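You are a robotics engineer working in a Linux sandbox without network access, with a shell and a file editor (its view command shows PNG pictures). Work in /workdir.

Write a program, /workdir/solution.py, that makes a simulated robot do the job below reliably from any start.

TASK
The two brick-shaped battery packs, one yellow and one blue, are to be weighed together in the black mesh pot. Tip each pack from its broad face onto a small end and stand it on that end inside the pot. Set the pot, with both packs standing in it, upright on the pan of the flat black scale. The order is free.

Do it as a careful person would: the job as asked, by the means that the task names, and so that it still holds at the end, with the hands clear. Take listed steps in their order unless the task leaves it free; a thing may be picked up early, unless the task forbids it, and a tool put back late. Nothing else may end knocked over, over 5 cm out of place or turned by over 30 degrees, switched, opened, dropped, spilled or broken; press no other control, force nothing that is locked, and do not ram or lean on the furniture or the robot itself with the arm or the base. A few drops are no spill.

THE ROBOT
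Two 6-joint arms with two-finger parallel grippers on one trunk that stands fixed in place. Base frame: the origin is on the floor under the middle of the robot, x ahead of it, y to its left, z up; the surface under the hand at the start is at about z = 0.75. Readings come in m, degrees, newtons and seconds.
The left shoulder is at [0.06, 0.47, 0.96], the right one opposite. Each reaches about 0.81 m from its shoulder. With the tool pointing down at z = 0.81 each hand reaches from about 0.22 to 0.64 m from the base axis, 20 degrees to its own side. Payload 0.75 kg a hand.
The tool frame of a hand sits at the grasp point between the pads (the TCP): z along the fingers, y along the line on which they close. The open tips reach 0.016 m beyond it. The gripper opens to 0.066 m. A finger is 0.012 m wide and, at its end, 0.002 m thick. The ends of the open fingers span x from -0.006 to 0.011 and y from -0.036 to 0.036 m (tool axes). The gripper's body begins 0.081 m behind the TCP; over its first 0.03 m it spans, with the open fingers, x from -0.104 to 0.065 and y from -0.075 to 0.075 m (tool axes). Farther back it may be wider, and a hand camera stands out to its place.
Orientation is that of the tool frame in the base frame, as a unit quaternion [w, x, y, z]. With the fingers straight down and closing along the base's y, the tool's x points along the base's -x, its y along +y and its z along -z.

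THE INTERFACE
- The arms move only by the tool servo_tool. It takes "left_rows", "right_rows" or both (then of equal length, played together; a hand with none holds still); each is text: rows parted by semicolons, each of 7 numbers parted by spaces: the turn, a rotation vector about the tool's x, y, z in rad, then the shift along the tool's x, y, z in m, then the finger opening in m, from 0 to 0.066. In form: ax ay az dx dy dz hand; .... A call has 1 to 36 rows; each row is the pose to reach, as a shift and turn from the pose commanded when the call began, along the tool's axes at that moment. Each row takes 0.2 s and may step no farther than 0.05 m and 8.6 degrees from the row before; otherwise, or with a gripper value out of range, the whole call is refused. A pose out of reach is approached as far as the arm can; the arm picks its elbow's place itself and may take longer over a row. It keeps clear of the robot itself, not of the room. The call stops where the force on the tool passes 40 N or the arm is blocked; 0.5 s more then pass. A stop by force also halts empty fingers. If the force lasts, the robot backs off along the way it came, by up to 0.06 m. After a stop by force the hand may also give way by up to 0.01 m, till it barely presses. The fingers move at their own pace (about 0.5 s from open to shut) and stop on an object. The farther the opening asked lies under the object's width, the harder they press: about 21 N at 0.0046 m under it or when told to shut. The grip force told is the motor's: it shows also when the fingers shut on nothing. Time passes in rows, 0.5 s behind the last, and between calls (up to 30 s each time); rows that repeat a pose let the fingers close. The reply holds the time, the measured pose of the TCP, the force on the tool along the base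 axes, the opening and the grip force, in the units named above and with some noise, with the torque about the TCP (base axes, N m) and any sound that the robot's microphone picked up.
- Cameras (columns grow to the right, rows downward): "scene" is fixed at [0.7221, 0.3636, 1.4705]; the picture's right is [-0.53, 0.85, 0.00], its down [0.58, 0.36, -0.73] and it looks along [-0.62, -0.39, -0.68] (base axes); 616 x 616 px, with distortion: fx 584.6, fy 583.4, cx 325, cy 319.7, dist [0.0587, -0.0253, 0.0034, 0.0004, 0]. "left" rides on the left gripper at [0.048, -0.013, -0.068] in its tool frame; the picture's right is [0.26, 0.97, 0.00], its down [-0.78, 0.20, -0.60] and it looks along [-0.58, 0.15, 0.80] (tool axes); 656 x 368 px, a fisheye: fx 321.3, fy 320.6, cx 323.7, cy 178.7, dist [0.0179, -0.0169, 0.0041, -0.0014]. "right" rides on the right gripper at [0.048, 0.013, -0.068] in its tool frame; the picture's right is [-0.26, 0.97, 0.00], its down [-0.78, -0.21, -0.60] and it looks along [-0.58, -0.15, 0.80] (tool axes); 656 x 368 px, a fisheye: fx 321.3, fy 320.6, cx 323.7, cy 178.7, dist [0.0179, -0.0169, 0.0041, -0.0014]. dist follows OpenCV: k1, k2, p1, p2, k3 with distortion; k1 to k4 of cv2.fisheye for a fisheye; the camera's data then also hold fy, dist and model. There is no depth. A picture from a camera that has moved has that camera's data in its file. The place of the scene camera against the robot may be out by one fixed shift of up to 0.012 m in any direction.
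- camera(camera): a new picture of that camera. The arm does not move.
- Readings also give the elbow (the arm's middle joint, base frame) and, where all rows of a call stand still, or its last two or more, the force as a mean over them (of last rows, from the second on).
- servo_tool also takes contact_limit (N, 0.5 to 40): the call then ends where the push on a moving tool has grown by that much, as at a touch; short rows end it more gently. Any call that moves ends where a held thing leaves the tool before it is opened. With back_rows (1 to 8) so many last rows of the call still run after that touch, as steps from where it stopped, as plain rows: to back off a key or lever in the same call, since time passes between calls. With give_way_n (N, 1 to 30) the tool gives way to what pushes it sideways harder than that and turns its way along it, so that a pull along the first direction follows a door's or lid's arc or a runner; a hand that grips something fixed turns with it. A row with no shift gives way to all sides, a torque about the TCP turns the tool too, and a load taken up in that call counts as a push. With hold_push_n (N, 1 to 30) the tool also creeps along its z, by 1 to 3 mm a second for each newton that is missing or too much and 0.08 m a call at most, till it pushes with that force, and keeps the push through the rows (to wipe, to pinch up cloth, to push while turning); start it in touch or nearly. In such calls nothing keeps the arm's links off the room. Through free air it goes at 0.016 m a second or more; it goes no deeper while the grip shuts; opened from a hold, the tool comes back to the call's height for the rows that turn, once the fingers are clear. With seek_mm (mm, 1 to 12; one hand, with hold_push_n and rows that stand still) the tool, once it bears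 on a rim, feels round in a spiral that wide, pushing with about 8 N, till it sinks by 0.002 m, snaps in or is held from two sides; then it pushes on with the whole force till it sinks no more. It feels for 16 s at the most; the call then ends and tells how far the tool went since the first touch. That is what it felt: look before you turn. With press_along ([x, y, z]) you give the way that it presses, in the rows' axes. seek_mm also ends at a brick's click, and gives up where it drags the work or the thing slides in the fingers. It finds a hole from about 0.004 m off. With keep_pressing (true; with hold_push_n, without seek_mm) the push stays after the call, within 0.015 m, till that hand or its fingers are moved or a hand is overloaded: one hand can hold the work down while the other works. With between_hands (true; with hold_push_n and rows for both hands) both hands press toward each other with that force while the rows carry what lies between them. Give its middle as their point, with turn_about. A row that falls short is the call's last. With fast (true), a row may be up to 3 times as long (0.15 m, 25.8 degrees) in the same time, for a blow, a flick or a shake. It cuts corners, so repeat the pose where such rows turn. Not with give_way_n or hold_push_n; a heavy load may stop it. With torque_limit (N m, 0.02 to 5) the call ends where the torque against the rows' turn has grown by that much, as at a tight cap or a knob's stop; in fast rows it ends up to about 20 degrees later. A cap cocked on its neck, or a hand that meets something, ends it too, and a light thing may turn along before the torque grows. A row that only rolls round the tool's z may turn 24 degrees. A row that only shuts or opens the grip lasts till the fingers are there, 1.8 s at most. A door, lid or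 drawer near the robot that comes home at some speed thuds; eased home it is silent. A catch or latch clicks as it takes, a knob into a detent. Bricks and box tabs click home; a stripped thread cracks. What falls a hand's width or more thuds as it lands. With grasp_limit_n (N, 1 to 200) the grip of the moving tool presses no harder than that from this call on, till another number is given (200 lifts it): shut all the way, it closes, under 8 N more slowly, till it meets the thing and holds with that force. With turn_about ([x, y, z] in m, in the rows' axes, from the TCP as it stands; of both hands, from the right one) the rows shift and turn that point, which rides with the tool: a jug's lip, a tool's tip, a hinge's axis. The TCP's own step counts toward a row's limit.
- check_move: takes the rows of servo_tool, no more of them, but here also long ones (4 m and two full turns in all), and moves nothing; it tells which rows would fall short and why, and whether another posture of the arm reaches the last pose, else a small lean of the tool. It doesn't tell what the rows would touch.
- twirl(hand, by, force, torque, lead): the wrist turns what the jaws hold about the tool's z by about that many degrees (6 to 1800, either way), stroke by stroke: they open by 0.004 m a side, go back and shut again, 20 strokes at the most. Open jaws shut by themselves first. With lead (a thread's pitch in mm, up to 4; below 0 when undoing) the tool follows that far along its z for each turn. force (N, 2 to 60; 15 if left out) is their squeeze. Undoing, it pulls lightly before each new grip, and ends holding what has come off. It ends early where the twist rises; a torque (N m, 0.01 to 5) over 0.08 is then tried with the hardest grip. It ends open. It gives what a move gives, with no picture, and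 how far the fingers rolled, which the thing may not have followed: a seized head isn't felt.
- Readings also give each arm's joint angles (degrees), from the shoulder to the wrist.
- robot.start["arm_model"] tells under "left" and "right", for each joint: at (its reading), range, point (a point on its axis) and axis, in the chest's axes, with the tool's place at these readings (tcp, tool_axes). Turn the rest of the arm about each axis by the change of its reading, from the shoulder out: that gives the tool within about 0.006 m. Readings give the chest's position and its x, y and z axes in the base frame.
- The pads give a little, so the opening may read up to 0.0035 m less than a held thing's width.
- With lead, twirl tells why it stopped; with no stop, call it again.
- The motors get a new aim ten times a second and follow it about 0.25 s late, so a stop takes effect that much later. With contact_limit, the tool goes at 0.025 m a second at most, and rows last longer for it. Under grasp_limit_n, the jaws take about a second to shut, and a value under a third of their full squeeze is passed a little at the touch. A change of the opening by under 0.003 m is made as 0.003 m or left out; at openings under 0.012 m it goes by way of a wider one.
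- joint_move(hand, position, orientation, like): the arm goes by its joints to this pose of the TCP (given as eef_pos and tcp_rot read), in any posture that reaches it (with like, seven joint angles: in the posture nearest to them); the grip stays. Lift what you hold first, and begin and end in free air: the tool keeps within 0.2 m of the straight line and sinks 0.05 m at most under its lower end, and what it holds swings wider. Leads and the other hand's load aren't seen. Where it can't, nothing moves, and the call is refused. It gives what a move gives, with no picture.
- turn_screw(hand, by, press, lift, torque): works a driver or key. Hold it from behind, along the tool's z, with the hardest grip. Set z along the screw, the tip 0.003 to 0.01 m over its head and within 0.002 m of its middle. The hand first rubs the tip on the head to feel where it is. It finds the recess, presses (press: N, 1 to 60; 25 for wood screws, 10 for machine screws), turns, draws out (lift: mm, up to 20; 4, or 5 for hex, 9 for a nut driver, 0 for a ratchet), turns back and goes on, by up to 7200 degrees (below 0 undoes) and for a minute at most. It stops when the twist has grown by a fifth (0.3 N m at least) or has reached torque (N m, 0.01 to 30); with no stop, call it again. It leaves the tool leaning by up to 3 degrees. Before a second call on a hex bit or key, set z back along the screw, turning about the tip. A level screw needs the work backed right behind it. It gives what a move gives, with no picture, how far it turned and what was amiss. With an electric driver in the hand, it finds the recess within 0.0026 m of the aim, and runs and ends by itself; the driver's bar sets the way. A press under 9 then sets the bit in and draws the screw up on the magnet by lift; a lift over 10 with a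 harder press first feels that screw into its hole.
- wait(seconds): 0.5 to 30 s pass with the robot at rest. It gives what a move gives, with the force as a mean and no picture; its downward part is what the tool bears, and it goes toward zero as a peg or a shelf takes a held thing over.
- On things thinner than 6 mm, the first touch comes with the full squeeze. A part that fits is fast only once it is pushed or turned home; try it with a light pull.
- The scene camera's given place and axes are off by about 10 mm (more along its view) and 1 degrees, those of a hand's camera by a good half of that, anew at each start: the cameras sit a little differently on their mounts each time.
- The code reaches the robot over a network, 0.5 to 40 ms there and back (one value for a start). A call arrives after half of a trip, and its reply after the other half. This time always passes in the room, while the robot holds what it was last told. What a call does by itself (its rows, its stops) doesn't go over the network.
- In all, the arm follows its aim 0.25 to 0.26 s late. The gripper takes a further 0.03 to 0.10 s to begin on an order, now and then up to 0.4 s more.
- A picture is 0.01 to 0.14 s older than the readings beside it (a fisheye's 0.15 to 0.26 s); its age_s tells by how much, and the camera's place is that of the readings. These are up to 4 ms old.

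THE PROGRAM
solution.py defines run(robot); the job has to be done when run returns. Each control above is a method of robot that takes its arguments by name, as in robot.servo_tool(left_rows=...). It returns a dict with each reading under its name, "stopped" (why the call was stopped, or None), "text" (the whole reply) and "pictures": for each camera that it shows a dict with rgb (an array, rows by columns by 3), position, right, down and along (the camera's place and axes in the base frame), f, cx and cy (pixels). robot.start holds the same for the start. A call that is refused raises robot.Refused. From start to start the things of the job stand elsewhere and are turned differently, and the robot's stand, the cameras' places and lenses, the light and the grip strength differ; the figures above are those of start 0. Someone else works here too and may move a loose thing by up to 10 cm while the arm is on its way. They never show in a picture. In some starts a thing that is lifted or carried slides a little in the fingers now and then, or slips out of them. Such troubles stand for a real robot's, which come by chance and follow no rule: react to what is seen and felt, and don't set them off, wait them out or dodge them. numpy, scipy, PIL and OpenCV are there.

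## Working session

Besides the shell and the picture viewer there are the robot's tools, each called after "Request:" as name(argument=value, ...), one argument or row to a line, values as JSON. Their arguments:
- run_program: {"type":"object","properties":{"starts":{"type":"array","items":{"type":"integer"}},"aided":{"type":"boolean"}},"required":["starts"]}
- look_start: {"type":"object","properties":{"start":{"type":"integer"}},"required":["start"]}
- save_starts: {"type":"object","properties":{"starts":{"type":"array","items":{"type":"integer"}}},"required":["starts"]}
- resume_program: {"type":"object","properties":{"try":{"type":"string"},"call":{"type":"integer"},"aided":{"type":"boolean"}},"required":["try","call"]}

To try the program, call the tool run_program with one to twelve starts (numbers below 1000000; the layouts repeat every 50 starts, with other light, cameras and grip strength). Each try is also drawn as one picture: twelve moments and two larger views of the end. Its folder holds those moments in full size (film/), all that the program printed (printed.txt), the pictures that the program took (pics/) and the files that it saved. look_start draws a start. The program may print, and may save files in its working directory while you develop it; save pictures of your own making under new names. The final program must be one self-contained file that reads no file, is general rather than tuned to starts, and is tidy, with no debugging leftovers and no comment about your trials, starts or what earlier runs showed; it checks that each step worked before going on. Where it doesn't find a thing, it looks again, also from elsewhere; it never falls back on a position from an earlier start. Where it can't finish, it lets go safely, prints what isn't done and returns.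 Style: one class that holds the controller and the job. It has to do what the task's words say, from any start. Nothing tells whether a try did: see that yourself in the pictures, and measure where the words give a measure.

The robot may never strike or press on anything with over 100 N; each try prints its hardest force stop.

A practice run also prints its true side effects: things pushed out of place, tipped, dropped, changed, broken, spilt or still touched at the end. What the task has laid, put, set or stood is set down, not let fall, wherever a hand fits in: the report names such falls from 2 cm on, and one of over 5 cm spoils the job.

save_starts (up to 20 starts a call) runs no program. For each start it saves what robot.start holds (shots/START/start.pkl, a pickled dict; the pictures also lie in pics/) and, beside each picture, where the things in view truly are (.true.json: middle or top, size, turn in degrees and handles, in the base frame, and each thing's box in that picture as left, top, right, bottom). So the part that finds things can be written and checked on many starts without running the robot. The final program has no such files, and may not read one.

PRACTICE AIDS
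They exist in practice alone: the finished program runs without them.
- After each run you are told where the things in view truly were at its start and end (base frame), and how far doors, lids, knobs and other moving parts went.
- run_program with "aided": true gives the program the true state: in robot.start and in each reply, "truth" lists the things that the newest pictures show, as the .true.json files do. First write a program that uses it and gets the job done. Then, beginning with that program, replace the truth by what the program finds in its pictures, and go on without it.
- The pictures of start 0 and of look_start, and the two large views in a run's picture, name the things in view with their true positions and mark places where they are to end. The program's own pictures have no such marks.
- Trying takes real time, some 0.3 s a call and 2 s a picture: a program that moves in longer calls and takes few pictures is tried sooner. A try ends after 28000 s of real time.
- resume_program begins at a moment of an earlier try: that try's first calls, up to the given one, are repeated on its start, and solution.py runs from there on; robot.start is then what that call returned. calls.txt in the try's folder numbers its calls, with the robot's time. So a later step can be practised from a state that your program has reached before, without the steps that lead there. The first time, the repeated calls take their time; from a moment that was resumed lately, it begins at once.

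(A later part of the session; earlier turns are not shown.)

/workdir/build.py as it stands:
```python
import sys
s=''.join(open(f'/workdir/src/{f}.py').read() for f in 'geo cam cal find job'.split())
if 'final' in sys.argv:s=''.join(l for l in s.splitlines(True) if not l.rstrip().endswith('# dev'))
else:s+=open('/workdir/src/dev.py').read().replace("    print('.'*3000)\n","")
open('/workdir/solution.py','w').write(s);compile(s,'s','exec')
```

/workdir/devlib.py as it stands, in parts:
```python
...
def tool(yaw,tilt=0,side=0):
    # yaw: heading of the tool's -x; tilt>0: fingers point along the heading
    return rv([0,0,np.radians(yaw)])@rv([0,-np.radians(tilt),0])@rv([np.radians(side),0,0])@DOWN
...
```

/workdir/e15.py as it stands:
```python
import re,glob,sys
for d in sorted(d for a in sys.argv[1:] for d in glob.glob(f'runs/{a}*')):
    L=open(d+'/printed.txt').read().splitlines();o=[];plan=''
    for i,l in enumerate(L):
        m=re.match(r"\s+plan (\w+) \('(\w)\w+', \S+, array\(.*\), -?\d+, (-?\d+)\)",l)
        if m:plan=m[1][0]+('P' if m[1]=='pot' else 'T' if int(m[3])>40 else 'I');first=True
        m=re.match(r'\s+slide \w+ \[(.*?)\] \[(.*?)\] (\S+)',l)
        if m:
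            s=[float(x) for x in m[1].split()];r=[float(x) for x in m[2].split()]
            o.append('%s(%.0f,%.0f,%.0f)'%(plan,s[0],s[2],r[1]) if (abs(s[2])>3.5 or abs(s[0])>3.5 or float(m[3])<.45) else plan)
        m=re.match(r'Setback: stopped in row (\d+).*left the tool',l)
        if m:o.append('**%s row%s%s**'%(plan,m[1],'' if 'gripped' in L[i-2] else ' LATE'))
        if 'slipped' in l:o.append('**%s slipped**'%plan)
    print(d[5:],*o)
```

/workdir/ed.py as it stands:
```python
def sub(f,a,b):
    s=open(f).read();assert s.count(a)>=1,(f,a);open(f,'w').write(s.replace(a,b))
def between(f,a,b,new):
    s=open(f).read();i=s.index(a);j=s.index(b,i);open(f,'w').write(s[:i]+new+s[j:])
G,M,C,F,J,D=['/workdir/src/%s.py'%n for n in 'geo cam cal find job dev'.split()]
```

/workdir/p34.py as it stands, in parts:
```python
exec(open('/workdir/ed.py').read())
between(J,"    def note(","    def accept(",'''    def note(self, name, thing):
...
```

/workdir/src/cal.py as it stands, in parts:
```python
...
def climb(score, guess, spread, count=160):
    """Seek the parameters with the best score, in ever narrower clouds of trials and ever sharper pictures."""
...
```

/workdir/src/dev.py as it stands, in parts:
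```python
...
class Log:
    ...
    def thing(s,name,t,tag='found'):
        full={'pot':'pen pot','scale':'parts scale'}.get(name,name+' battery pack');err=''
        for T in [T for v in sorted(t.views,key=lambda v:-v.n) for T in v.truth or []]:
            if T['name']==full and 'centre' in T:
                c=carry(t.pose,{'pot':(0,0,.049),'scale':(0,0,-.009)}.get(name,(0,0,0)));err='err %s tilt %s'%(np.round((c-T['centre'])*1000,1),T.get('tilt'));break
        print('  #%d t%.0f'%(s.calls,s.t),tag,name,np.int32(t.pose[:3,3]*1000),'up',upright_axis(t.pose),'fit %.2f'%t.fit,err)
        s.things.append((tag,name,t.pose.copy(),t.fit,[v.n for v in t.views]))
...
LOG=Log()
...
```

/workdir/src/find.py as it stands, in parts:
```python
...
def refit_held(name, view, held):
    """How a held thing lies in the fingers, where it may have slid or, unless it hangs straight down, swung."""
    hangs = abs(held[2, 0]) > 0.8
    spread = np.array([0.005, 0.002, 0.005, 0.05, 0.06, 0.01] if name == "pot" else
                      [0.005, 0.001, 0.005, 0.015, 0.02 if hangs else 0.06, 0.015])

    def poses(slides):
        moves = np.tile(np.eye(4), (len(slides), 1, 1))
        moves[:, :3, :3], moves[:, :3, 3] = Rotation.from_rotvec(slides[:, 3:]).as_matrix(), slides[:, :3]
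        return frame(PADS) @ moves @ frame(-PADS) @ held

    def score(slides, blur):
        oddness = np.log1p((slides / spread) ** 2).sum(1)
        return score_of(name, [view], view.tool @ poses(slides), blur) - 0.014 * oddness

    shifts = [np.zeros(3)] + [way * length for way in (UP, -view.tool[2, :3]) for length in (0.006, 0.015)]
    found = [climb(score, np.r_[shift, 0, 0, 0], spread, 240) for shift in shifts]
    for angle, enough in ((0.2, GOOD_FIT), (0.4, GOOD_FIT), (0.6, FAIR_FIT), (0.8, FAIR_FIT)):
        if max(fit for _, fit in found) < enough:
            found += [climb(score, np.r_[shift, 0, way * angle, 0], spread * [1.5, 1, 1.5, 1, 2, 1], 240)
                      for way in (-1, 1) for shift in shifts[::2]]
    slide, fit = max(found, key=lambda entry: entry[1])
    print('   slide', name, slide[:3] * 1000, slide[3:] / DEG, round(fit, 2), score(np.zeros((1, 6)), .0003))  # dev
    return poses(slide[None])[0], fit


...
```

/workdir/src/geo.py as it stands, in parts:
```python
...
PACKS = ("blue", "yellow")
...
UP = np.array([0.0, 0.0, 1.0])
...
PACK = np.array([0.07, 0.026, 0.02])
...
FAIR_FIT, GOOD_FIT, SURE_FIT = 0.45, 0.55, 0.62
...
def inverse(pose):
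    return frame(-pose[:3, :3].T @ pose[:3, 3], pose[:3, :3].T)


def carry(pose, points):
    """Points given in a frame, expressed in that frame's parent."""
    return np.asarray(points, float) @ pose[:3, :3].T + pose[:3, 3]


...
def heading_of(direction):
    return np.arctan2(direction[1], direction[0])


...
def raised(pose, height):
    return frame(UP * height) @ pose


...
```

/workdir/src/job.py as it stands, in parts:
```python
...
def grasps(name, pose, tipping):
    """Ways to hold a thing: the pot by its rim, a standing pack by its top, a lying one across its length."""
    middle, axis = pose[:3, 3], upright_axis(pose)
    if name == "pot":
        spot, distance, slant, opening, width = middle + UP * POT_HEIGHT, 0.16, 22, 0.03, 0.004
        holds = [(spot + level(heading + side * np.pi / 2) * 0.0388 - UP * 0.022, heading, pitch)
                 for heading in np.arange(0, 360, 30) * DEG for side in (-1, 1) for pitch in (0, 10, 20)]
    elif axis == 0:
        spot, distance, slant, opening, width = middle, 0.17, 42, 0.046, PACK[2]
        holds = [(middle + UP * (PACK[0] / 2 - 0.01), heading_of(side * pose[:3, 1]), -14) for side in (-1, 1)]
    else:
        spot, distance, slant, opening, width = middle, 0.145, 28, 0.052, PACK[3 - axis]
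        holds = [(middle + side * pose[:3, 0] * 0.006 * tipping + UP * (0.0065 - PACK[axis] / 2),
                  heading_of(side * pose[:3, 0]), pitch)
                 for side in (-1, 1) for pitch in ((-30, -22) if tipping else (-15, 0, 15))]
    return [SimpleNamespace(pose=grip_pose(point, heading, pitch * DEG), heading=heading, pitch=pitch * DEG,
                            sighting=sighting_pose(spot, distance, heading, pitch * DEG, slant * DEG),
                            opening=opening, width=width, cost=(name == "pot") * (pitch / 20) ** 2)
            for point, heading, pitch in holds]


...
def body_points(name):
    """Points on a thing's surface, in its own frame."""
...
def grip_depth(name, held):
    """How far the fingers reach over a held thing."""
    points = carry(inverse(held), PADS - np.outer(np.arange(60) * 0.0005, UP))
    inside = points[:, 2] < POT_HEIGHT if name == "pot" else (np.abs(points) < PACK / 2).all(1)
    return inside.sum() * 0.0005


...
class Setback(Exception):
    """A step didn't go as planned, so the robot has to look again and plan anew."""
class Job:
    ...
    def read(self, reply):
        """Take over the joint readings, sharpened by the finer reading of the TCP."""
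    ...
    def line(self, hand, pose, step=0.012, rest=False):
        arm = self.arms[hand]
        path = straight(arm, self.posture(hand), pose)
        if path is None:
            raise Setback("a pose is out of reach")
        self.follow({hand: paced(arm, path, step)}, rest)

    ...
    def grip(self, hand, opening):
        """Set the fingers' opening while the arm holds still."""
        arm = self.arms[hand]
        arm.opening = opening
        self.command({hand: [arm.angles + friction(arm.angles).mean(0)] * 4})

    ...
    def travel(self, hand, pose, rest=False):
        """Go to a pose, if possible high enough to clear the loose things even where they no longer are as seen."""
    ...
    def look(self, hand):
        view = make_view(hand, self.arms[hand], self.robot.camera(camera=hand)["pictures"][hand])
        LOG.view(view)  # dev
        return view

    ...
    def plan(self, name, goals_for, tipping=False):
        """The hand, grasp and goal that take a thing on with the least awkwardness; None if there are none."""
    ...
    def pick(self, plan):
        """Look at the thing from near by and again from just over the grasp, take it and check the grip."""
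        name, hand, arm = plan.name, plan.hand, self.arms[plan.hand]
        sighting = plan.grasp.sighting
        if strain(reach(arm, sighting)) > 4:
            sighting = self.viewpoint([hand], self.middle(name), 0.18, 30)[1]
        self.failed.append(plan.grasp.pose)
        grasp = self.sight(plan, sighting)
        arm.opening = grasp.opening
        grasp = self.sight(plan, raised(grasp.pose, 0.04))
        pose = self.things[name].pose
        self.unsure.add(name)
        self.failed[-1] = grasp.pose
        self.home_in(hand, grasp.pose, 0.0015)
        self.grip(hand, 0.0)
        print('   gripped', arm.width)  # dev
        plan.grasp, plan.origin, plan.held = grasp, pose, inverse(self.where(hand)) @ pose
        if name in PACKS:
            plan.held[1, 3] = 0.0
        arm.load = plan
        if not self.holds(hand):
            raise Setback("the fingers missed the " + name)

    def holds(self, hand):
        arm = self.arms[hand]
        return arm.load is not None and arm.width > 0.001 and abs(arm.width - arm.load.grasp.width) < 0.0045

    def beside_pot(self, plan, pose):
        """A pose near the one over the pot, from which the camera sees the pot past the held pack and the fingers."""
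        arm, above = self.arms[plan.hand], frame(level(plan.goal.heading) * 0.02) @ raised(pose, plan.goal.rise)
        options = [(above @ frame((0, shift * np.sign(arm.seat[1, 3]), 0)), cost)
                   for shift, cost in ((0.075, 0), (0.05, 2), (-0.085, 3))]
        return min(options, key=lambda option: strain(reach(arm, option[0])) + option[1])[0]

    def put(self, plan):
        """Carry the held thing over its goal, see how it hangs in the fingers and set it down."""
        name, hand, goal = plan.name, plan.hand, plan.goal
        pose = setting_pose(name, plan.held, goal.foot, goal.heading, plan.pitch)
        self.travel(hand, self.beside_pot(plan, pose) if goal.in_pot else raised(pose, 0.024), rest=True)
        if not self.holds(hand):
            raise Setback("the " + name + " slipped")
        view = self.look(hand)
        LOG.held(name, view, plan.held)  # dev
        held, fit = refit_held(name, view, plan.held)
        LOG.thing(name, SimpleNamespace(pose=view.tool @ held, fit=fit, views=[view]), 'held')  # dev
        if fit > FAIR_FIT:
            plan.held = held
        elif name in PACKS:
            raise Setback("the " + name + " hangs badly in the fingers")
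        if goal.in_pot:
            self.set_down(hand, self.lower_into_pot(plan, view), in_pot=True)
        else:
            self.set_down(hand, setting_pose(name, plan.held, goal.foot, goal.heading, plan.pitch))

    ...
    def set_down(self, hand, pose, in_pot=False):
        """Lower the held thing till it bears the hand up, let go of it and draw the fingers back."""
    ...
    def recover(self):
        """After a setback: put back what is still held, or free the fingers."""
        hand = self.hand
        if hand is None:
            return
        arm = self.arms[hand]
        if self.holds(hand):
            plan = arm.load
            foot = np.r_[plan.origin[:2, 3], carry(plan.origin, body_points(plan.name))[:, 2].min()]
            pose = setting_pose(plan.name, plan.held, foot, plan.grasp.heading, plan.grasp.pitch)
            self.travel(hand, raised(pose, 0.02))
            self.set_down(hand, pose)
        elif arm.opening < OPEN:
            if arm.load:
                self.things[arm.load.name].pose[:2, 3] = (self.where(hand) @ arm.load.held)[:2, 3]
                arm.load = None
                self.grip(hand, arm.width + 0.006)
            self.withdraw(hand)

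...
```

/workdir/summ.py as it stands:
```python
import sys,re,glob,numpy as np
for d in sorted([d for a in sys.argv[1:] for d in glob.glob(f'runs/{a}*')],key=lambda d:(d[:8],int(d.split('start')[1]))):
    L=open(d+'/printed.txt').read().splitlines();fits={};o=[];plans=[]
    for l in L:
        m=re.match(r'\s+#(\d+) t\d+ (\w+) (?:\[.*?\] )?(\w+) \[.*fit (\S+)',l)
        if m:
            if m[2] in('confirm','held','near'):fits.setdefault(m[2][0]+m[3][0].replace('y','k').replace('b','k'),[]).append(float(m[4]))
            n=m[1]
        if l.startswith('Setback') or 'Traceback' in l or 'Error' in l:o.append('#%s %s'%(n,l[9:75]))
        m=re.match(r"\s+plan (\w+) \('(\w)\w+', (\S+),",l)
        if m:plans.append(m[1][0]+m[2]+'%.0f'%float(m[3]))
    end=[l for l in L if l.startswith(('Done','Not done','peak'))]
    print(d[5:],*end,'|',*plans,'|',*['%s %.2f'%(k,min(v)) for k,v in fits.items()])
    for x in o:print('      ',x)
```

View /workdir/m.png

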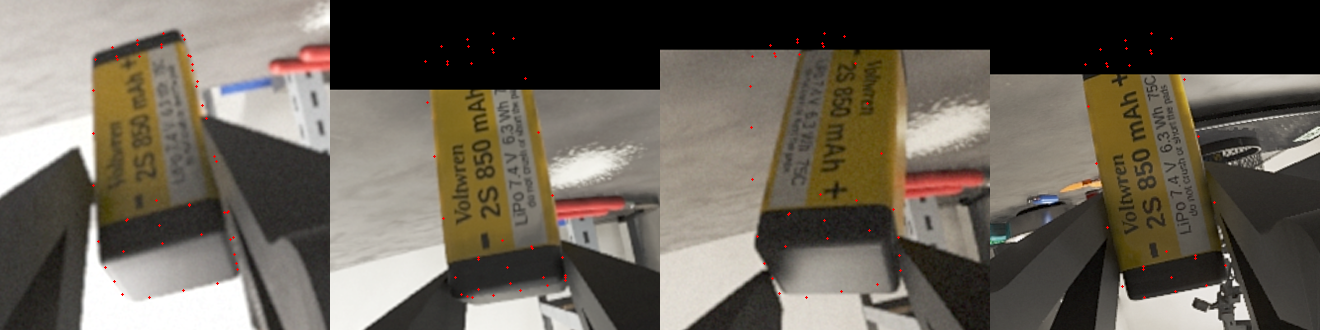

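```bash
cd /workdir && python - <<'E'
exec(open('/workdir/ed.py').read())
between(F,'    shifts = [np.zeros(3)] + [way','    print(\'   slide\'','''    shifts = [np.zeros(3)] + [way * length for way in (UP, -view.tool[2, :3]) for length in (0.006, 0.015)]
    found = []
    for swings in ([0.0], [-0.2, 0.2], [-0.4, 0.4]):
        found += [climb(score, np.r_[shift, 0, angle, 0], spread, 240)
                  for angle in swings for shift in shifts[::2 if angle else 1]]
        slide, fit = max(found, key=lambda entry: entry[1])
        if fit > GOOD_FIT:
            break
''')
sub(J,'''        """Look at the thing from near by and again from just over the grasp, take it and check the grip."""''',
'''        """Look at the thing from near by and again from just over the grasp, take it, lift it and check the grip."""''')
sub(J,'''            raise Setback("the fingers missed the " + name)
''','''            raise Setback("the fingers missed the " + name)
        self.line(hand, raised(grasp.pose, 0.04), rest=True)
        self.check_grip(plan)
''')
sub(J,'''    def beside_pot(self, plan, pose):''','''    def check_grip(self, plan):
        """Take a picture of how the held thing lies in the fingers; one that is about to leave them is given up."""
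        name, hand = plan.name, plan.hand
        if not self.holds(hand):
            raise Setback("the " + name + " slipped")
        view = self.look(hand)
        LOG.held(name, view, plan.held)  # dev
        held, fit = refit_held(name, view, plan.held)
        LOG.thing(name, SimpleNamespace(pose=view.tool @ held, fit=fit, views=[view]), 'held')  # dev
        print('   depth', grip_depth(name, held))  # dev
        if fit > FAIR_FIT:
            plan.held = held
        if grip_depth(name, plan.held) < 0.006 or (name in PACKS and fit <= FAIR_FIT):
            raise Setback("the " + name + " hangs badly in the fingers")
        return view

    def beside_pot(self, plan, pose):''')
between(J,'''        if not self.holds(hand):
            raise Setback("the " + name + " slipped")
        view = self.look(hand)
        LOG.held(name, view, plan.held)  # dev
        held, fit = refit_held(name, view, plan.held)
        LOG.thing(name, SimpleNamespace(pose=view.tool @ held, fit=fit, views=[view]), 'held')  # dev
        if fit''','''        if goal.in_pot:
            self.set_down(hand, self.lower''','''        view = self.check_grip(plan)
''')
between(J,'''            foot = np.r_[plan.origin[:2, 3]''','''            self.set_down(hand, pose)
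        elif''','''            was, now = (carry(pose, body_points(plan.name))[:, 2].min()
                        for pose in (plan.origin, plan.grasp.pose @ plan.held))
            pose = raised(plan.grasp.pose, was - now)
            self.travel(hand, raised(pose, 0.02))
            plan.held = inverse(pose) @ plan.origin
''')
sub(J,'''holds = [(middle + UP * (PACK[0] / 2 - 0.01), heading_of(side * pose[:3, 1]), -14)''','''holds = [(middle + UP * (PACK[0] / 2 - 0.012), heading_of(side * pose[:3, 1]), -15)''')
E
python build.py; sed -n '/def pick/,/def lower_into_pot/p;/def recover/,/# ---/p' src/job.py; grep -h "TRUE.*pen" runs/022*/printed.txt | awk '{print $0}' | grep -E "moved \[ *-?[0-9]+ +-?[0-9]+ +-?[0-1]\]" | head -30
```

```text
    def pick(self, plan):
        """Look at the thing from near by and again from just over the grasp, take it, lift it and check the grip."""
        name, hand, arm = plan.name, plan.hand, self.arms[plan.hand]
        sighting = plan.grasp.sighting
        if strain(reach(arm, sighting)) > 4:
            sighting = self.viewpoint([hand], self.middle(name), 0.18, 30)[1]
        self.failed.append(plan.grasp.pose)
        grasp = self.sight(plan, sighting)
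        arm.opening = grasp.opening
        grasp = self.sight(plan, raised(grasp.pose, 0.04))
        pose = self.things[name].pose
        self.unsure.add(name)
        self.failed[-1] = grasp.pose
        self.home_in(hand, grasp.pose, 0.0015)
        self.grip(hand, 0.0)
        print('   gripped', arm.width)  # dev
        plan.grasp, plan.origin, plan.held = grasp, pose, inverse(self.where(hand)) @ pose
        if name in PACKS:
            plan.held[1, 3] = 0.0
        arm.load = plan
        if not self.holds(hand):
            raise Setback("the fingers missed the " + name)
        self.line(hand, raised(grasp.pose, 0.04), rest=True)
        self.check_grip(plan)

    def holds(self, hand):
        arm = self.arms[hand]
        return arm.load is not None and arm.width > 0.001 and abs(arm.width - arm.load.grasp.width) < 0.0045

    def check_grip(self, plan):
        """Take a picture of how the held thing lies in the fingers; one that is about to leave them is given up."""
        name, hand = plan.name, plan.hand
        if not self.holds(hand):
            raise Setback("the " + name + " slipped")
        view = self.look(hand)
        LOG.held(name, view, plan.held)  # dev
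        held, fit = refit_held(name, view, plan.held)
        LOG.thing(name, SimpleNamespace(pose=view.tool @ held, fit=fit, views=[view]), 'held')  # dev
        print('   depth', grip_depth(name, held))  # dev
        if fit > FAIR_FIT:
            plan.held = held
        if grip_depth(name, plan.held) < 0.006 or (name in PACKS and fit <= FAIR_FIT):
            raise Setback("the " + name + " hangs badly in the fingers")
        return view

    def beside_pot(self, plan, pose):
        """A pose near the one over the pot, from which the camera sees the pot past the held pack and the fingers."""
        arm, above = self.arms[plan.hand], frame(level(plan.goal.heading) * 0.02) @ raised(pose, plan.goal.rise)
        options = [(above @ frame((0, shift * np.sign(arm.seat[1, 3]), 0)), cost)
                   for shift, cost in ((0.075, 0), (0.05, 2), (-0.085, 3))]
        return min(options, key=lambda option: strain(reach(arm, option[0])) + option[1])[0]

    def put(self, plan):
        """Carry the held thing over its goal, see how it hangs in the fingers and set it down."""
        name, hand, goal = plan.name, plan.hand, plan.goal
        pose = setting_pose(name, plan.held, goal.foot, goal.heading, plan.pitch)
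        self.travel(hand, self.beside_pot(plan, pose) if goal.in_pot else raised(pose, 0.024), rest=True)
        view = self.check_grip(plan)
        if goal.in_pot:
            self.set_down(hand, self.lower_into_pot(plan, view), in_pot=True)
        else:
            self.set_down(hand, setting_pose(name, plan.held, goal.foot, goal.heading, plan.pitch))

    def lower_into_pot(self, plan, view):
    def recover(self):
        """After a setback: put back what is still held, or free the fingers."""
        hand = self.hand
        if hand is None:
            return
        arm = self.arms[hand]
        if self.holds(hand):
            plan = arm.load
            was, now = (carry(pose, body_points(plan.name))[:, 2].min()
                        for pose in (plan.origin, plan.grasp.pose @ plan.held))
            pose = raised(plan.grasp.pose, was - now)
            self.travel(hand, raised(pose, 0.02))
            plan.held = inverse(pose) @ plan.origin
            self.set_down(hand, pose)
        elif arm.opening < OPEN:
            if arm.load:
                self.things[arm.load.name].pose[:2, 3] = (self.where(hand) @ arm.load.held)[:2, 3]
                arm.load = None
                self.grip(hand, arm.width + 0.006)
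            self.withdraw(hand)

    # ------------------------------------------------------------ the job
      TRUE 146 pen [ 372 -115  817] moved [2 3 0] tilt 0
      TRUE 186 pen [ 368 -116  817] moved [-4 -1  0] tilt 0
      TRUE 134 pen [ 412 -159  817] moved [-7 10  0] tilt 0
      TRUE 189 pen [ 374 -119  817] moved [4 0 0] tilt 0
      TRUE 138 pen [ 369 -115  817] moved [-1  3  0] tilt 0
      TRUE 143 pen [367 -70 817] moved [-3  3  0] tilt 0
      TRUE 89 pen [252 198 799] moved [-37  42   0] tilt 0
      TRUE 205 pen [ 371 -116  817] moved [2 4 0] tilt 0
      TRUE 176 pen [ 367 -119  817] moved [-3  0  0] tilt 0
      TRUE 219 pen [ 368 -114  817] moved [1 5 0] tilt 0
      TRUE 126 pen [ 299 -140  817] moved [-65 -22   0] tilt 0
      TRUE 218 pen [ 371 -116  817] moved [2 3 0] tilt 0
      TRUE 150 pen [ 365 -119  817] moved [-4  0  0] tilt 0
      TRUE 189 pen [ 368 -117  817] moved [3 2 0] tilt 0
```

Request:
run_program(
  starts=[57,26,15,14,6,23],
  aided=true,
)

```text
start 57: the program ran to its end; ended at 394 s after 195 calls; force stops 0; side effects: none; picture: runs/023_start57/film.png
truly, at the start (base frame, m): yellow battery pack middle [0.311, -0.424, 0.76], turned -114.0 degrees; pen pot top [0.424, 0.006, 0.754], turned 26.0 degrees; blue battery pack middle [0.295, 0.112, 0.76], turned -61.0 degrees; pen pot middle [0.424, 0.006, 0.799], turned 26.0 degrees; parts scale pan top [0.418, -0.17, 0.768], turned -90.0 degrees; parts scale tare button middle [0.314, -0.225, 0.769], slid to -0.0 (shut 0.0, open 0.002); parts scale middle [0.4, -0.17, 0.759], turned -90.0 degrees; orange propeller middle [0.573, -0.073, 0.753], turned 13.0 degrees; orange propeller middle [0.555, -0.025, 0.753], turned -62.0 degrees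; brushless motor middle [0.549, 0.118, 0.762], turned -70.0 degrees; brushless motor middle [0.562, 0.069, 0.762], turned -25.0 degrees; usb stick middle [0.643, -0.055, 0.754], turned -75.0 degrees; brushless motor middle [0.581, 0.024, 0.762], turned -170.0 degrees; brushless motor middle [0.599, 0.116, 0.762], turned 60.0 degrees; throttle dial middle [0.732, -0.276, 0.787], turned to 0.0 degrees (shut 0.0, open 180.0)
truly, at the end (base frame, m): yellow battery pack middle [0.411, -0.153, 0.807], turned -58.0 degrees; pen pot top [0.423, -0.166, 0.772], turned 15.0 degrees; blue battery pack middle [0.435, -0.177, 0.807], turned 122.0 degrees; pen pot middle [0.423, -0.166, 0.817], turned 15.0 degrees; parts scale pan top [0.418, -0.17, 0.768], turned -90.0 degrees; parts scale tare button middle [0.314, -0.225, 0.769], slid to -0.0 (shut 0.0, open 0.002); parts scale middle [0.4, -0.17, 0.759], turned -90.0 degrees
truly, parts that move: parts scale tare button slides from 0 (shut) to 2 (open) mm: -0 at the start, -0 to -0 on the way, -0 at the end; throttle dial turns from 0 (shut) to 180 (open) degrees: 0 at the start, 0 to 0 on the way, 0 at the end; keypad point key slides from 0 (shut) to 1 (open) mm: -0 at the start, -0 to -0 on the way, -0 at the end; keypad enter key slides from 0 (shut) to 1 (open) mm: -0 at the start, -0 to -0 on the way, -0 at the end; keypad three key slides from 0 (shut) to 1 (open) mm: -0 at the start, -0 to -0 on the way, -0 at the end; mouse menu button slides from 0 (shut) to 1 (open) mm: -0 at the start, -0 to -0 on the way, -0 at the end; keypad zero key slides from 0 (shut) to 1 (open) mm: -0 at the start, -0 to -0 on the way, -0 at the end; printer door turns from 0 (shut) to 115 (open) degrees: 0 at the start, 0 to 0 on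 the way, 0 at the end
                                                                                                                                                                                                                                                                                                                                                                                                                                                                                                                                                                                                                                                                                                                                                                                                                                                                                                                                                                                                                                                                                                                                                                                                                                                                                                                                                                                                                                                                                                                                                                                                                                                                                                                                                                                                                                                                                                                                                                                                                                                                                                                                                                                                                                                                                                                                                                                                                                                                         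                                                                                                                         .

start 26: the program ran to its end; ended at 433 s after 221 calls; force stops 0; side effects: none; picture: runs/023_start26/film.png
truly, at the start (base frame, m): yellow battery pack middle [0.358, -0.401, 0.76], turned -15.0 degrees; pen pot top [0.235, 0.064, 0.754], turned 170.0 degrees; blue battery pack middle [0.418, 0.181, 0.76], turned 124.0 degrees; pen pot middle [0.235, 0.064, 0.799], turned 170.0 degrees; parts scale pan top [0.368, -0.12, 0.768], turned -90.0 degrees; parts scale tare button middle [0.264, -0.175, 0.769], slid to -0.0 (shut 0.0, open 0.002); parts scale middle [0.35, -0.12, 0.759], turned -90.0 degrees; brushless motor middle [0.512, 0.119, 0.762], turned -25.0 degrees; brushless motor middle [0.499, 0.168, 0.762], turned -70.0 degrees; orange propeller middle [0.505, 0.025, 0.753], turned -62.0 degrees; brushless motor middle [0.531, 0.074, 0.762], turned -170.0 degrees; brushless motor middle [0.549, 0.166, 0.762], turned 60.0 degrees; orange propeller middle [0.523, -0.023, 0.753], turned 13.0 degrees; usb stick middle [0.593, -0.005, 0.754], turned -75.0 degrees; steel parts dish middle [0.638, 0.1, 0.771], turned -90.0 degrees; throttle dial middle [0.682, -0.226, 0.787], turned to 0.0 degrees (shut 0.0, open 180.0)
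truly, at the end (base frame, m): yellow battery pack middle [0.382, -0.133, 0.807], turned -96.0 degrees; pen pot top [0.367, -0.122, 0.772], turned 144.0 degrees; blue battery pack middle [0.354, -0.112, 0.807], turned 84.0 degrees; pen pot middle [0.367, -0.122, 0.817], turned 144.0 degrees; parts scale pan top [0.368, -0.12, 0.768], turned -90.0 degrees; vented cover middle [0.369, 0.67, 0.796], turned -90.0 degrees; drone frame middle [0.365, 0.687, 0.78], turned -90.0 degrees; parts scale tare button middle [0.264, -0.175, 0.769], slid to -0.0 (shut 0.0, open 0.002); parts scale middle [0.35, -0.12, 0.759], turned -90.0 degrees; brushless motor middle [0.499, 0.168, 0.762], turned -70.0 degrees; brushless motor middle [0.549, 0.166, 0.762], turned 60.0 degrees
truly, parts that move: parts scale tare button slides from 0 (shut) to 2 (open) mm: -0 at the start, -0 to -0 on the way, -0 at the end; throttle dial turns from 0 (shut) to 180 (open) degrees: 0 at the start, 0 to 0 on the way, 0 at the end; keypad enter key slides from 0 (shut) to 1 (open) mm: -0 at the start, -0 to -0 on the way, -0 at the end; mouse menu button slides from 0 (shut) to 1 (open) mm: -0 at the start, -0 to -0 on the way, -0 at the end; printer door turns from 0 (shut) to 115 (open) degrees: 0 at the start, 0 to 0 on the way, 0 at the end; alcohol spray trigger turns from 0 (shut) to 20 (open) degrees: -0 at the start, -0 to -0 on the way, -0 at the end; keypad point key slides from 0 (shut) to 1 (open) mm: -0 at the start, -0 to -0 on the way, -0 at the end; keypad zero key slides from 0 (shut) to 1 (open) mm: -0 at the start, -0 to -0 on the way, -0 at the end
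                                                                                                                                                                                                                                                                                                                                                                                                                                                                                                                                                                                                                                                                                                                                                                                                                                                                                                                                                                                                                                                                                                                                                                                                                                                                                                                                                                                                                                                                                                                                                                                                                                                                                                                                                                                                                                                                                                                                                                                                                                                                                                                                                                                                                                                                                                                                                                                                                                                                                                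                                                                                                  .

start 15: the program ran to its end; ended at 536 s after 262 calls; force stops 0; side effects: none; picture: runs/023_start15/film.png
truly, at the start (base frame, m): yellow battery pack middle [0.394, -0.377, 0.76], turned -175.0 degrees; pen pot top [0.353, 0.079, 0.754], turned 153.0 degrees; blue battery pack middle [0.225, 0.242, 0.76], turned -140.0 degrees; pen pot middle [0.353, 0.079, 0.799], turned 153.0 degrees; parts scale pan top [0.368, -0.12, 0.768], turned -90.0 degrees; brushless motor middle [0.499, 0.168, 0.762], turned -70.0 degrees; parts scale middle [0.35, -0.12, 0.759], turned -90.0 degrees; parts scale tare button middle [0.264, -0.175, 0.769], slid to -0.0 (shut 0.0, open 0.002); brushless motor middle [0.512, 0.119, 0.762], turned -25.0 degrees; brushless motor middle [0.549, 0.166, 0.762], turned 60.0 degrees; brushless motor middle [0.531, 0.074, 0.762], turned -170.0 degrees; orange propeller middle [0.505, 0.025, 0.753], turned -62.0 degrees; orange propeller middle [0.523, -0.023, 0.753], turned 13.0 degrees; steel parts dish middle [0.638, 0.1, 0.771], turned -90.0 degrees; usb stick middle [0.593, -0.005, 0.754], turned -75.0 degrees; insulating tape middle [0.632, 0.275, 0.759], turned -90.0 degrees
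truly, at the end (base frame, m): yellow battery pack middle [0.385, -0.121, 0.807], turned 49.0 degrees; pen pot top [0.372, -0.115, 0.772], turned 133.0 degrees; blue battery pack middle [0.357, -0.105, 0.807], turned -131.0 degrees; pen pot middle [0.372, -0.115, 0.817], turned 133.0 degrees; parts scale pan top [0.368, -0.12, 0.768], turned -90.0 degrees; drone frame middle [0.365, 0.687, 0.78], turned -90.0 degrees; parts scale tare button middle [0.264, -0.175, 0.769], slid to -0.0 (shut 0.0, open 0.002); parts scale middle [0.35, -0.12, 0.759], turned -90.0 degrees; brushless motor middle [0.499, 0.168, 0.762], turned -70.0 degrees; brushless motor middle [0.549, 0.166, 0.762], turned 60.0 degrees
truly, parts that move: parts scale tare button slides from 0 (shut) to 2 (open) mm: -0 at the start, -0 to -0 on the way, -0 at the end; keypad enter key slides from 0 (shut) to 1 (open) mm: -0 at the start, -0 to -0 on the way, -0 at the end; mouse menu button slides from 0 (shut) to 1 (open) mm: -0 at the start, -0 to -0 on the way, -0 at the end; mouse main button slides from 0 (shut) to 1 (open) mm: -0 at the start, -0 to -0 on the way, -0 at the end; throttle dial turns from 0 (shut) to 180 (open) degrees: 0 at the start, 0 to 0 on the way, 0 at the end; printer door turns from 0 (shut) to 115 (open) degrees: 0 at the start, 0 to 0 on the way, 0 at the end; alcohol spray trigger turns from 0 (shut) to 20 (open) degrees: -0 at the start, -0 to -0 on the way, -0 at the end; keypad six key slides from 0 (shut) to 1 (open) mm: -0 at the start, -0 to -0 on the way, -0 at the end
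                                                                                                                                                                                                                                                                                                                                                                                                                                                                                                                                                                                                                                                                                                                                                                                                                                                                                                                                                                                                                                                                                                                                                                                                                                                                                                                                                                                                                                                                                                                                                                                                                                                                                                                                                                                                                                                                                                                                                                                                                                                                                                                                                                                                                                                                                                                                                                                                                                                                                                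                                                                                                  .

start 14: the program ran to its end; ended at 452 s after 222 calls; force stops 0; side effects: none; picture: runs/023_start14/film.png
truly, at the start (base frame, m): yellow battery pack middle [0.298, -0.255, 0.76], turned 57.0 degrees; pen pot top [0.456, 0.163, 0.754], turned 89.0 degrees; blue battery pack middle [0.276, 0.231, 0.76], turned -160.0 degrees; pen pot middle [0.456, 0.163, 0.799], turned 89.0 degrees; parts scale pan top [0.418, -0.07, 0.768], turned -90.0 degrees; parts scale tare button middle [0.314, -0.125, 0.769], slid to -0.0 (shut 0.0, open 0.002); parts scale middle [0.4, -0.07, 0.759], turned -90.0 degrees; brushless motor middle [0.549, 0.218, 0.762], turned -70.0 degrees; brushless motor middle [0.562, 0.169, 0.762], turned -25.0 degrees; brushless motor middle [0.599, 0.216, 0.762], turned 60.0 degrees; brushless motor middle [0.581, 0.124, 0.762], turned -170.0 degrees; orange propeller middle [0.555, 0.075, 0.753], turned -62.0 degrees; orange propeller middle [0.573, 0.027, 0.753], turned 13.0 degrees; steel parts dish middle [0.688, 0.15, 0.771], turned -90.0 degrees; insulating tape middle [0.682, 0.325, 0.759], turned -90.0 degrees; wireless mouse middle [0.664, 0.407, 0.765], turned -87.0 degrees
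truly, at the end (base frame, m): yellow battery pack middle [0.437, -0.075, 0.807], turned 172.0 degrees; pen pot top [0.421, -0.065, 0.772], turned 62.0 degrees; blue battery pack middle [0.407, -0.055, 0.807], turned -8.0 degrees; pen pot middle [0.421, -0.065, 0.817], turned 62.0 degrees; parts scale pan top [0.418, -0.07, 0.768], turned -90.0 degrees; parts scale tare button middle [0.314, -0.125, 0.769], slid to -0.0 (shut 0.0, open 0.002); brushless motor middle [0.562, 0.169, 0.762], turned -25.0 degrees
truly, parts that move: parts scale tare button slides from 0 (shut) to 2 (open) mm: -0 at the start, -0 to -0 on the way, -0 at the end; printer door turns from 0 (shut) to 115 (open) degrees: 0 at the start, 0 to 0 on the way, 0 at the end; throttle dial turns from 0 (shut) to 180 (open) degrees: 0 at the start, 0 to 0 on the way, 0 at the end; keypad enter key slides from 0 (shut) to 1 (open) mm: -0 at the start, -0 to -0 on the way, -0 at the end; keypad point key slides from 0 (shut) to 1 (open) mm: -0 at the start, -0 to -0 on the way, -0 at the end; keypad zero key slides from 0 (shut) to 1 (open) mm: -0 at the start, -0 to -0 on the way, -0 at the end; right arrow key slides from 0 (shut) to 1 (open) mm: -0 at the start, -0 to -0 on the way, -0 at the end; mouse menu button slides from 0 (shut) to 1 (open) mm: -0 at the start, -0 to -0 on the way, -0 at the end
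                                                                                                                                                                                                                                                                                                                                                                                                                                                                                                                                                                                                                                                                                                                                                                                                                                                                                                                                                                                                                                                                                                                                                                                                                                                                                                                                                                                                                                                                                                                                                                                                                                                                                                                                                                                                                                                                                                                                                                                                                                                                                                                                                                                                                                                                                                                                                                                                                                                                                                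                                                                                                  .

start 6: the program ran to its end; ended at 407 s after 195 calls; force stops 0; side effects: none; picture: runs/023_start6/film.png
truly, at the start (base frame, m): yellow battery pack middle [0.356, -0.269, 0.76], turned -30.0 degrees; pen pot top [0.392, 0.083, 0.754], turned 110.0 degrees; blue battery pack middle [0.398, 0.245, 0.76], turned 68.0 degrees; pen pot middle [0.392, 0.083, 0.799], turned 110.0 degrees; parts scale pan top [0.368, -0.12, 0.768], turned -90.0 degrees; parts scale middle [0.35, -0.12, 0.759], turned -90.0 degrees; parts scale tare button middle [0.264, -0.175, 0.769], slid to -0.0 (shut 0.0, open 0.002); brushless motor middle [0.499, 0.168, 0.762], turned -70.0 degrees; brushless motor middle [0.512, 0.119, 0.762], turned -25.0 degrees; orange propeller middle [0.505, 0.025, 0.753], turned -62.0 degrees; brushless motor middle [0.549, 0.166, 0.762], turned 60.0 degrees; brushless motor middle [0.531, 0.074, 0.762], turned -170.0 degrees; orange propeller middle [0.523, -0.023, 0.753], turned 13.0 degrees; usb stick middle [0.593, -0.005, 0.754], turned -75.0 degrees; throttle dial middle [0.682, -0.226, 0.787], turned to 0.0 degrees (shut 0.0, open 180.0); steel parts dish middle [0.638, 0.1, 0.771], turned -90.0 degrees
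truly, at the end (base frame, m): yellow battery pack middle [0.383, -0.133, 0.807], turned -171.0 degrees; pen pot top [0.368, -0.123, 0.772], turned 78.0 degrees; blue battery pack middle [0.356, -0.112, 0.807], turned 9.0 degrees; pen pot middle [0.368, -0.123, 0.817], turned 78.0 degrees; parts scale pan top [0.368, -0.12, 0.768], turned -90.0 degrees; parts scale tare button middle [0.264, -0.175, 0.769], slid to -0.0 (shut 0.0, open 0.002); parts scale middle [0.35, -0.12, 0.759], turned -90.0 degrees; brushless motor middle [0.499, 0.168, 0.762], turned -70.0 degrees; brushless motor middle [0.549, 0.166, 0.762], turned 60.0 degrees
truly, parts that move: parts scale tare button slides from 0 (shut) to 2 (open) mm: -0 at the start, -0 to -0 on the way, -0 at the end; throttle dial turns from 0 (shut) to 180 (open) degrees: 0 at the start, 0 to 0 on the way, 0 at the end; keypad enter key slides from 0 (shut) to 1 (open) mm: -0 at the start, -0 to -0 on the way, -0 at the end; mouse menu button slides from 0 (shut) to 1 (open) mm: -0 at the start, -0 to -0 on the way, -0 at the end; mouse main button slides from 0 (shut) to 1 (open) mm: -0 at the start, -0 to -0 on the way, -0 at the end; printer door turns from 0 (shut) to 115 (open) degrees: 0 at the start, 0 to 0 on the way, 0 at the end; alcohol spray trigger turns from 0 (shut) to 20 (open) degrees: -0 at the start, -0 to -0 on the way, -0 at the end; keypad point key slides from 0 (shut) to 1 (open) mm: -0 at the start, -0 to -0 on the way, -0 at the end
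                                                                                                                                                                                                                                                                                                                                                                                                                                                                                                                                                                                                                                                                                                                                                                                                                                                                                                                                                                                                                                                                                                                                                                                                                                                                                                                                                                                                                                                                                                                                                                                                                                                                                                                                                                                                                                                                                                                                                                                                                                                                                                                                                                                                                                                                                                                                                                                                                                                                                                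                                                                                                  .

start 23: the program ran to its end; ended at 459 s after 230 calls; force stops 0; side effects: none; picture: runs/023_start23/film.png
truly, at the start (base frame, m): yellow battery pack middle [0.364, -0.439, 0.76], turned -129.0 degrees; pen pot top [0.245, 0.12, 0.754], turned -71.0 degrees; blue battery pack middle [0.415, 0.324, 0.76], turned -70.0 degrees; pen pot middle [0.245, 0.12, 0.799], turned -71.0 degrees; parts scale pan top [0.368, -0.12, 0.768], turned -90.0 degrees; parts scale middle [0.35, -0.12, 0.759], turned -90.0 degrees; parts scale tare button middle [0.264, -0.175, 0.769], slid to -0.0 (shut 0.0, open 0.002); orange propeller middle [0.523, -0.023, 0.753], turned 13.0 degrees; orange propeller middle [0.505, 0.025, 0.753], turned -62.0 degrees; brushless motor middle [0.499, 0.168, 0.762], turned -70.0 degrees; brushless motor middle [0.512, 0.119, 0.762], turned -25.0 degrees; usb stick middle [0.593, -0.005, 0.754], turned -75.0 degrees; brushless motor middle [0.531, 0.074, 0.762], turned -170.0 degrees; brushless motor middle [0.549, 0.166, 0.762], turned 60.0 degrees; throttle dial middle [0.682, -0.226, 0.787], turned to 0.0 degrees (shut 0.0, open 180.0); alcohol spray trigger middle [0.754, -0.015, 0.93], turned to -0.0 degrees (shut 0.0, open 20.0)
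truly, at the end (base frame, m): yellow battery pack middle [0.388, -0.126, 0.807], turned 168.0 degrees; pen pot top [0.372, -0.117, 0.772], turned -142.0 degrees; blue battery pack middle [0.359, -0.105, 0.807], turned -16.0 degrees; pen pot middle [0.372, -0.117, 0.817], turned -142.0 degrees; parts scale pan top [0.368, -0.12, 0.768], turned -90.0 degrees; parts scale tare button middle [0.264, -0.175, 0.769], slid to -0.0 (shut 0.0, open 0.002); parts scale middle [0.35, -0.12, 0.759], turned -90.0 degrees; wireless mouse middle [0.614, 0.357, 0.765], turned -87.0 degrees; brushless motor middle [0.499, 0.168, 0.762], turned -70.0 degrees; wireless keyboard middle [0.612, 0.598, 0.755], turned -88.0 degrees
truly, parts that move: parts scale tare button slides from 0 (shut) to 2 (open) mm: -0 at the start, -0 to -0 on the way, -0 at the end; throttle dial turns from 0 (shut) to 180 (open) degrees: 0 at the start, 0 to 0 on the way, 0 at the end; alcohol spray trigger turns from 0 (shut) to 20 (open) degrees: -0 at the start, -0 to -0 on the way, -0 at the end; mouse menu button slides from 0 (shut) to 1 (open) mm: -0 at the start, -0 to -0 on the way, -0 at the end; keypad enter key slides from 0 (shut) to 1 (open) mm: -0 at the start, -0 to -0 on the way, -0 at the end; printer door turns from 0 (shut) to 115 (open) degrees: 0 at the start, 0 to 0 on the way, 0 at the end; keypad point key slides from 0 (shut) to 1 (open) mm: -0 at the start, -0 to -0 on the way, -0 at the end; keypad zero key slides from 0 (shut) to 1 (open) mm: -0 at the start, -0 to -0 on the way, -0 at the end
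                                                                                                                                                                                                                                                                                                                                                                                                                                                                                                                                                                                                                                                                                                                                                                                                                                                                                                                                                                                                                                                                                                                                                                                                                                                                                                                                                                                                                                                                                                                                                                                                                                                                                                                                                                                                                                                                                                                                                                                                                                                                                                                                                                                                                                                                                                                                                                                                                                                                                                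                                                                                                  .
```

```bash
cd /workdir && python summ.py 023; python e15.py 023; for d in runs/023*; do echo $d $(grep -h "depth" $d/printed.txt | awk '{printf "%.1f ", $2*1000}'); done
```

```text
023_start6 Done. peak MB 360 | pr2 bl2 br1 yr1 yr1 yr2 yr0 | cp 0.57 hp 0.50 cs 0.47 ck 0.41 hk 0.60
       #148 the yellow has been moved
       #150 the yellow has been moved
023_start14 Done. peak MB 359 | pl4 pr1 bl4 br3 yr2 yr1 | cp 0.57 hp 0.63 cs 0.73 ck 0.59 hk 0.55
023_start15 Done. peak MB 360 | pl2 pr0 bl2 br1 br3 br5 br0 yr1 yr0 | cp 0.58 hp 0.62 cs 0.59 ck 0.18 hk 0.60
       #149 stopped in row 5 (right hand): the held thing left the tool; the c
       #161 stopped in row 9 (right hand): the held thing left the tool; the c
023_start23 Done. peak MB 363 | pr1 pr0 bl2 br0 yr1 yr0 yr2 | cp 0.27 hp 0.52 cs 0.44 ck 0.59 hk 0.69
       #197 the yellow hangs badly in the fingers
023_start26 Done. peak MB 359 | pr0 pr1 bl8 bl0 bl2 br1 yr1 yr0 | cp 0.24 hp 0.58 cs 0.49 ck 0.63 hk 0.66
       #88 the pot has been moved
023_start57 Done. peak MB 359 | pr1 bl1 br0 yr2 yr0 | cp 0.55 hp 0.63 cs 0.38 ck 0.55 hk 0.55
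023_start14 pP pP pP pP bT bT bI bI yT yT yI yI
023_start15 pP pP pP pP bT bT **bI row5** **bI row9** bT bT(2,4,-6) bI bI yT yT yI yI
023_start23 pP(-3,7,-0) pP pP pP bT bT bI bI yT yT yI(-5,13,-0) yI yI
023_start26 pP pP bI bI bT bT bI bI yT yT yI yI
023_start57 pP pP bT bT bI bI(-3,6,-0) yT yT yI yI
023_start6 pP(-2,5,0) pP(-1,-6,-2) bT bT(4,4,-0) bI bI yT(1,4,0) yT yI yI
runs/023_start14 20.5 21.0 23.5 23.5 17.5 14.5 10.5 10.0 12.0 10.5 12.0 11.5
runs/023_start15 22.5 22.5 20.5 21.5 16.0 15.0 21.5 19.5 14.5 13.5 15.5 15.5 10.5 10.5
runs/023_start23 17.0 18.0 23.5 23.0 13.0 12.5 11.5 11.5 14.5 13.0 0.0 12.0 12.0
runs/023_start26 22.5 23.5 15.5 15.5 16.5 16.5 15.5 13.0 16.5 15.0 12.0 11.5
runs/023_start57 26.0 26.0 15.0 12.0 12.5 6.0 15.0 14.5 12.5 13.0
runs/023_start6 19.0 25.0 15.0 13.5 12.5 11.0 12.0 9.0 13.5 14.0
```

```bash
cd /workdir && grep -v "home\|  set " runs/023_start15/printed.txt | sed -n '/#14[0-9]/,/#20[0-9]/p' | cut -c1-170 | head -48; echo; grep -v "home\|  set " runs/023_start6/printed.txt | sed -n '/#14[0-9]/,/#15[5-9]/p' | cut -c1-170 | head -30; echo; grep -v "home\|  set " runs/023_start57/printed.txt | grep -B8 -A8 "depth 0.006" | cut -c1-150
```

```text
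  #143 t288 confirm pot [ 372 -116  768] up 2 fit 0.78 err [2.6 0.2 0.3] tilt 0
  #143 t288 confirm blue [287  58 788] up 0 fit 0.78 err [4.1 1.7 3.6] tilt 90
   plan blue ('right', 1.05, array([ 0.36, -0.1 ,  0.77]), -41, -15)
  #147 t303 confirm blue [283  59 785] up 0 fit 0.72 err [0.9 2.9 0.4] tilt 90
  #149 t306 confirm blue [284  59 786] up 0 fit 0.71 err [1.7 2.3 1.9] tilt 90
   gripped 0.019
   text position: [-0.0002, 0.0, 0.9599] chest axes: [[1.0, 0.0, 0.0], [0.0, 1.0, 0.0], [0.0, 0.0, 1.0]] stopped in row 5 (right hand): the held thing left the tool; the 
Setback: stopped in row 5 (right hand): the held thing left the tool; the commanded pose is now the measured one
      TRUE 157 blue [285  54 785] moved [ 2 -3  0] tilt 90
  #157 t323 confirm blue [285  55 785] up 0 fit 0.61 err [0.9 1.9 0.2] tilt 90
  #157 t323 find [0.33 0.23] blue [573   0 759] up 1 fit 0.35 err [288.6 -53.1 -25.9] tilt 90
   plan blue ('right', 3.1, array([ 0.36, -0.1 ,  0.77]), -41, -15)
  #159 t329 confirm blue [287  56 784] up 0 fit 0.74 err [ 2.5  2.9 -0.7] tilt 90
  #161 t332 confirm blue [287  56 786] up 0 fit 0.70 err [2.3 3.  1.8] tilt 90
   gripped 0.0193
   text position: [-0.0002, 0.0, 0.9599] chest axes: [[1.0, 0.0, 0.0], [0.0, 1.0, 0.0], [0.0, 0.0, 1.0]] stopped in row 9 (right hand): the held thing left the tool; the 
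Setback: stopped in row 9 (right hand): the held thing left the tool; the commanded pose is now the measured one
      TRUE 170 blue [317   8 763] moved [ 32 -46 -22] tilt 90
  #170 t349 confirm blue [293  45 781] up 0 fit 0.18 err [-23.6  37.3  18.1] tilt 90
  #170 t349 find [0.48 0.34] blue [318   9 763] up 1 fit 0.68 err [1.9 1.9 0.5] tilt 90
   plan blue ('right', 4.58, array([ 0.49, -0.26,  0.75]), 120, 68)
  #172 t357 confirm blue [320  10 760] up 1 fit 0.79 err [ 3.4  2.1 -2.9] tilt 90
  #174 t359 confirm blue [320   9 761] up 1 fit 0.77 err [ 3.5  1.9 -1.8] tilt 90
   gripped 0.019
      TRUE 178 blue [318  11 809] moved [ 1  3 46] tilt 89
  #178 t366 nominal blue [321  13 807] up 1 fit 0.00 err [ 3.2  2.3 -1.5] tilt 89
   slide blue [-0.9  -1.01  1.74] [ 0.24 -1.1  -0.3 ] 0.71 [0.63]
  #178 t366 held blue [321  13 805] up 1 fit 0.71 err [ 4.   2.9 -3.6] tilt 89
   depth 0.021500000000000002
      TRUE 181 blue [ 482 -261  805] moved [ 164 -272   -4] tilt 91
  #181 t376 nominal blue [ 487 -256  807] up 0 fit 0.00 err [5.8 4.2 2.9] tilt 91
   slide blue [ 1.52 -0.52  3.94] [ 0.4  -5.77  1.15] 0.6 [0.38]
  #181 t376 held blue [ 486 -253  804] up 0 fit 0.60 err [ 4.4  7.4 -0.7] tilt 91
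   depth 0.0195
      TRUE 189 blue [ 484 -264  785] moved [  2  -3 -20] tilt 90
  #189 t391 confirm pot [ 368 -109  765] up 2 fit 0.85 err [-1.4  7.1 -2.3] tilt 0
  #189 t391 confirm blue [ 491 -261  787] up 0 fit 0.66 err [7.2 2.6 2.8] tilt 90
   plan blue ('right', 0.12, array([ 0.36, -0.1 ,  0.77]), -41, -15)
  #192 t402 confirm blue [ 488 -259  786] up 0 fit 0.76 err [4.5 4.6 1.6] tilt 90
  #194 t405 confirm blue [ 488 -260  784] up 0 fit 0.70 err [ 4.4  3.1 -0.8] tilt 90
   gripped 0.019
      TRUE 199 blue [ 482 -264  824] moved [-2  0 39] tilt 91
  #199 t413 nominal blue [ 487 -262  821] up 0 fit 0.00 err [ 5.3  1.5 -2.1] tilt 91
   slide blue [ 2.6   0.44 -0.72] [0.51 0.7  0.18] 0.74 [0.22]
  #199 t413 held blue [ 486 -260  823] up 0 fit 0.74 err [ 4.2  3.8 -0.7] tilt 91
   depth 0.0145
      TRUE 201 blue [419 -64 924] moved [-63 200 100] tilt 89
  #201 t419 nominal blue [422 -60 923] up 0 fit 0.00 err [ 3.   3.4 -0.9] tilt 89

  #146 t301 confirm pot [ 367 -120  768] up 2 fit 0.75 err [-0.4  2.3  0. ] tilt 0
  #146 t301 confirm blue [ 354 -111  803] up 0 fit 0.64 err [-1.9  0.8 -3.9] tilt 90
   plan yellow ('right', 1.1, array([ 0.41, -0.28,  0.75]), 120, 60)
  #148 t306 confirm yellow [ 354 -266  759] up 2 fit 0.52 err [-1.3  2.2 -1. ] tilt 0
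  #148 t306 find [0.56 0.4 ] yellow [ 362 -269  781] up 0 fit 0.62 err [ 6.7 -0.1 21. ] tilt 0
Setback: the yellow has been moved
   plan yellow ('right', 0.58, array([ 0.38, -0.13,  0.77]), 145, -15)
  #150 t310 confirm yellow [ 355 -263  781] up 0 fit 0.41 err [-0.8  5.  21. ] tilt 0
  #150 t310 find [0.51 0.51] yellow [ 354 -266  763] up 2 fit 0.70 err [-1.1  2.4  3.5] tilt 0
Setback: the yellow has been moved
   plan yellow ('right', 1.75, array([ 0.44, -0.28,  0.75]), 120, 68)
  #152 t313 confirm yellow [ 355 -267  763] up 2 fit 0.58 err [-0.3  2.   3.5] tilt 0
  #152 t313 find [0.58 0.42] yellow [ 355 -267  763] up 2 fit 0.58 err [-0.2  2.   3.6] tilt 0
  #154 t316 confirm yellow [ 356 -267  763] up 2 fit 0.53 err [0.4 1.6 4. ] tilt 0
  #154 t316 find [0.51 0.42] yellow [ 360 -265  782] up 0 fit 0.52 err [ 4.7  3.5 22.9] tilt 0
   gripped 0.025
      TRUE 159 yellow [ 357 -268  802] moved [ 1  1 42] tilt 0
  #159 t324 nominal yellow [ 358 -267  804] up 2 fit 0.00 err [1.5 1.  2.9] tilt 0

  #132 t270 nominal blue [352 -22 820] up 0 fit 0.00 err [ 0.8  3.6 -1.1] tilt 91
   slide blue [ 1.92  1.08 -1.8 ] [-0.15  0.51 -0.09] 0.6 [0.46]
  #132 t270 held blue [353 -24 823] up 0 fit 0.60 err [1.6 1.8 1.2] tilt 91
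   depth 0.0125
      TRUE 134 blue [ 360 -212  918] moved [   8 -186   96] tilt 90
  #134 t276 nominal blue [ 361 -211  922] up 0 fit 0.00 err [1.7 0.9 4.6] tilt 90
   slide blue [-2.52 -0.42  5.96] [ 0.04 -0.21  0.51] 0.55 [0.42]
  #134 t276 held blue [ 361 -210  916] up 0 fit 0.55 err [ 1.4  2.  -1.8] tilt 90
   depth 0.006
  #134 t276 confirm pot [ 423 -164  766] up 2 fit 0.69 err [ 3.3  2.5 -1.6] tilt 0
      TRUE 137 blue [ 435 -180  907] moved [ 75  32 -11] tilt 90
  #137 t280 nominal blue [ 435 -177  905] up 0 fit 0.00 err [ 0.8  2.5 -1.2] tilt 90
  #137 t280 confirm pot [ 420 -166  770] up 2 fit 0.55 err [0.  0.2 3. ] tilt 0
      TRUE 147 blue [ 436 -175  807] moved [   1    5 -100] tilt 90
      TRUE 147 pen [ 425 -164  817] moved [5 3 0] tilt 0
  #147 t298 confirm pot [ 425 -160  770] up 2 fit 0.68 err [1.  3.  2.9] tilt 0
  #147 t298 confirm blue [ 436 -172  808] up 0 fit 0.55 err [0.4 2.7 1.2] tilt 90
```

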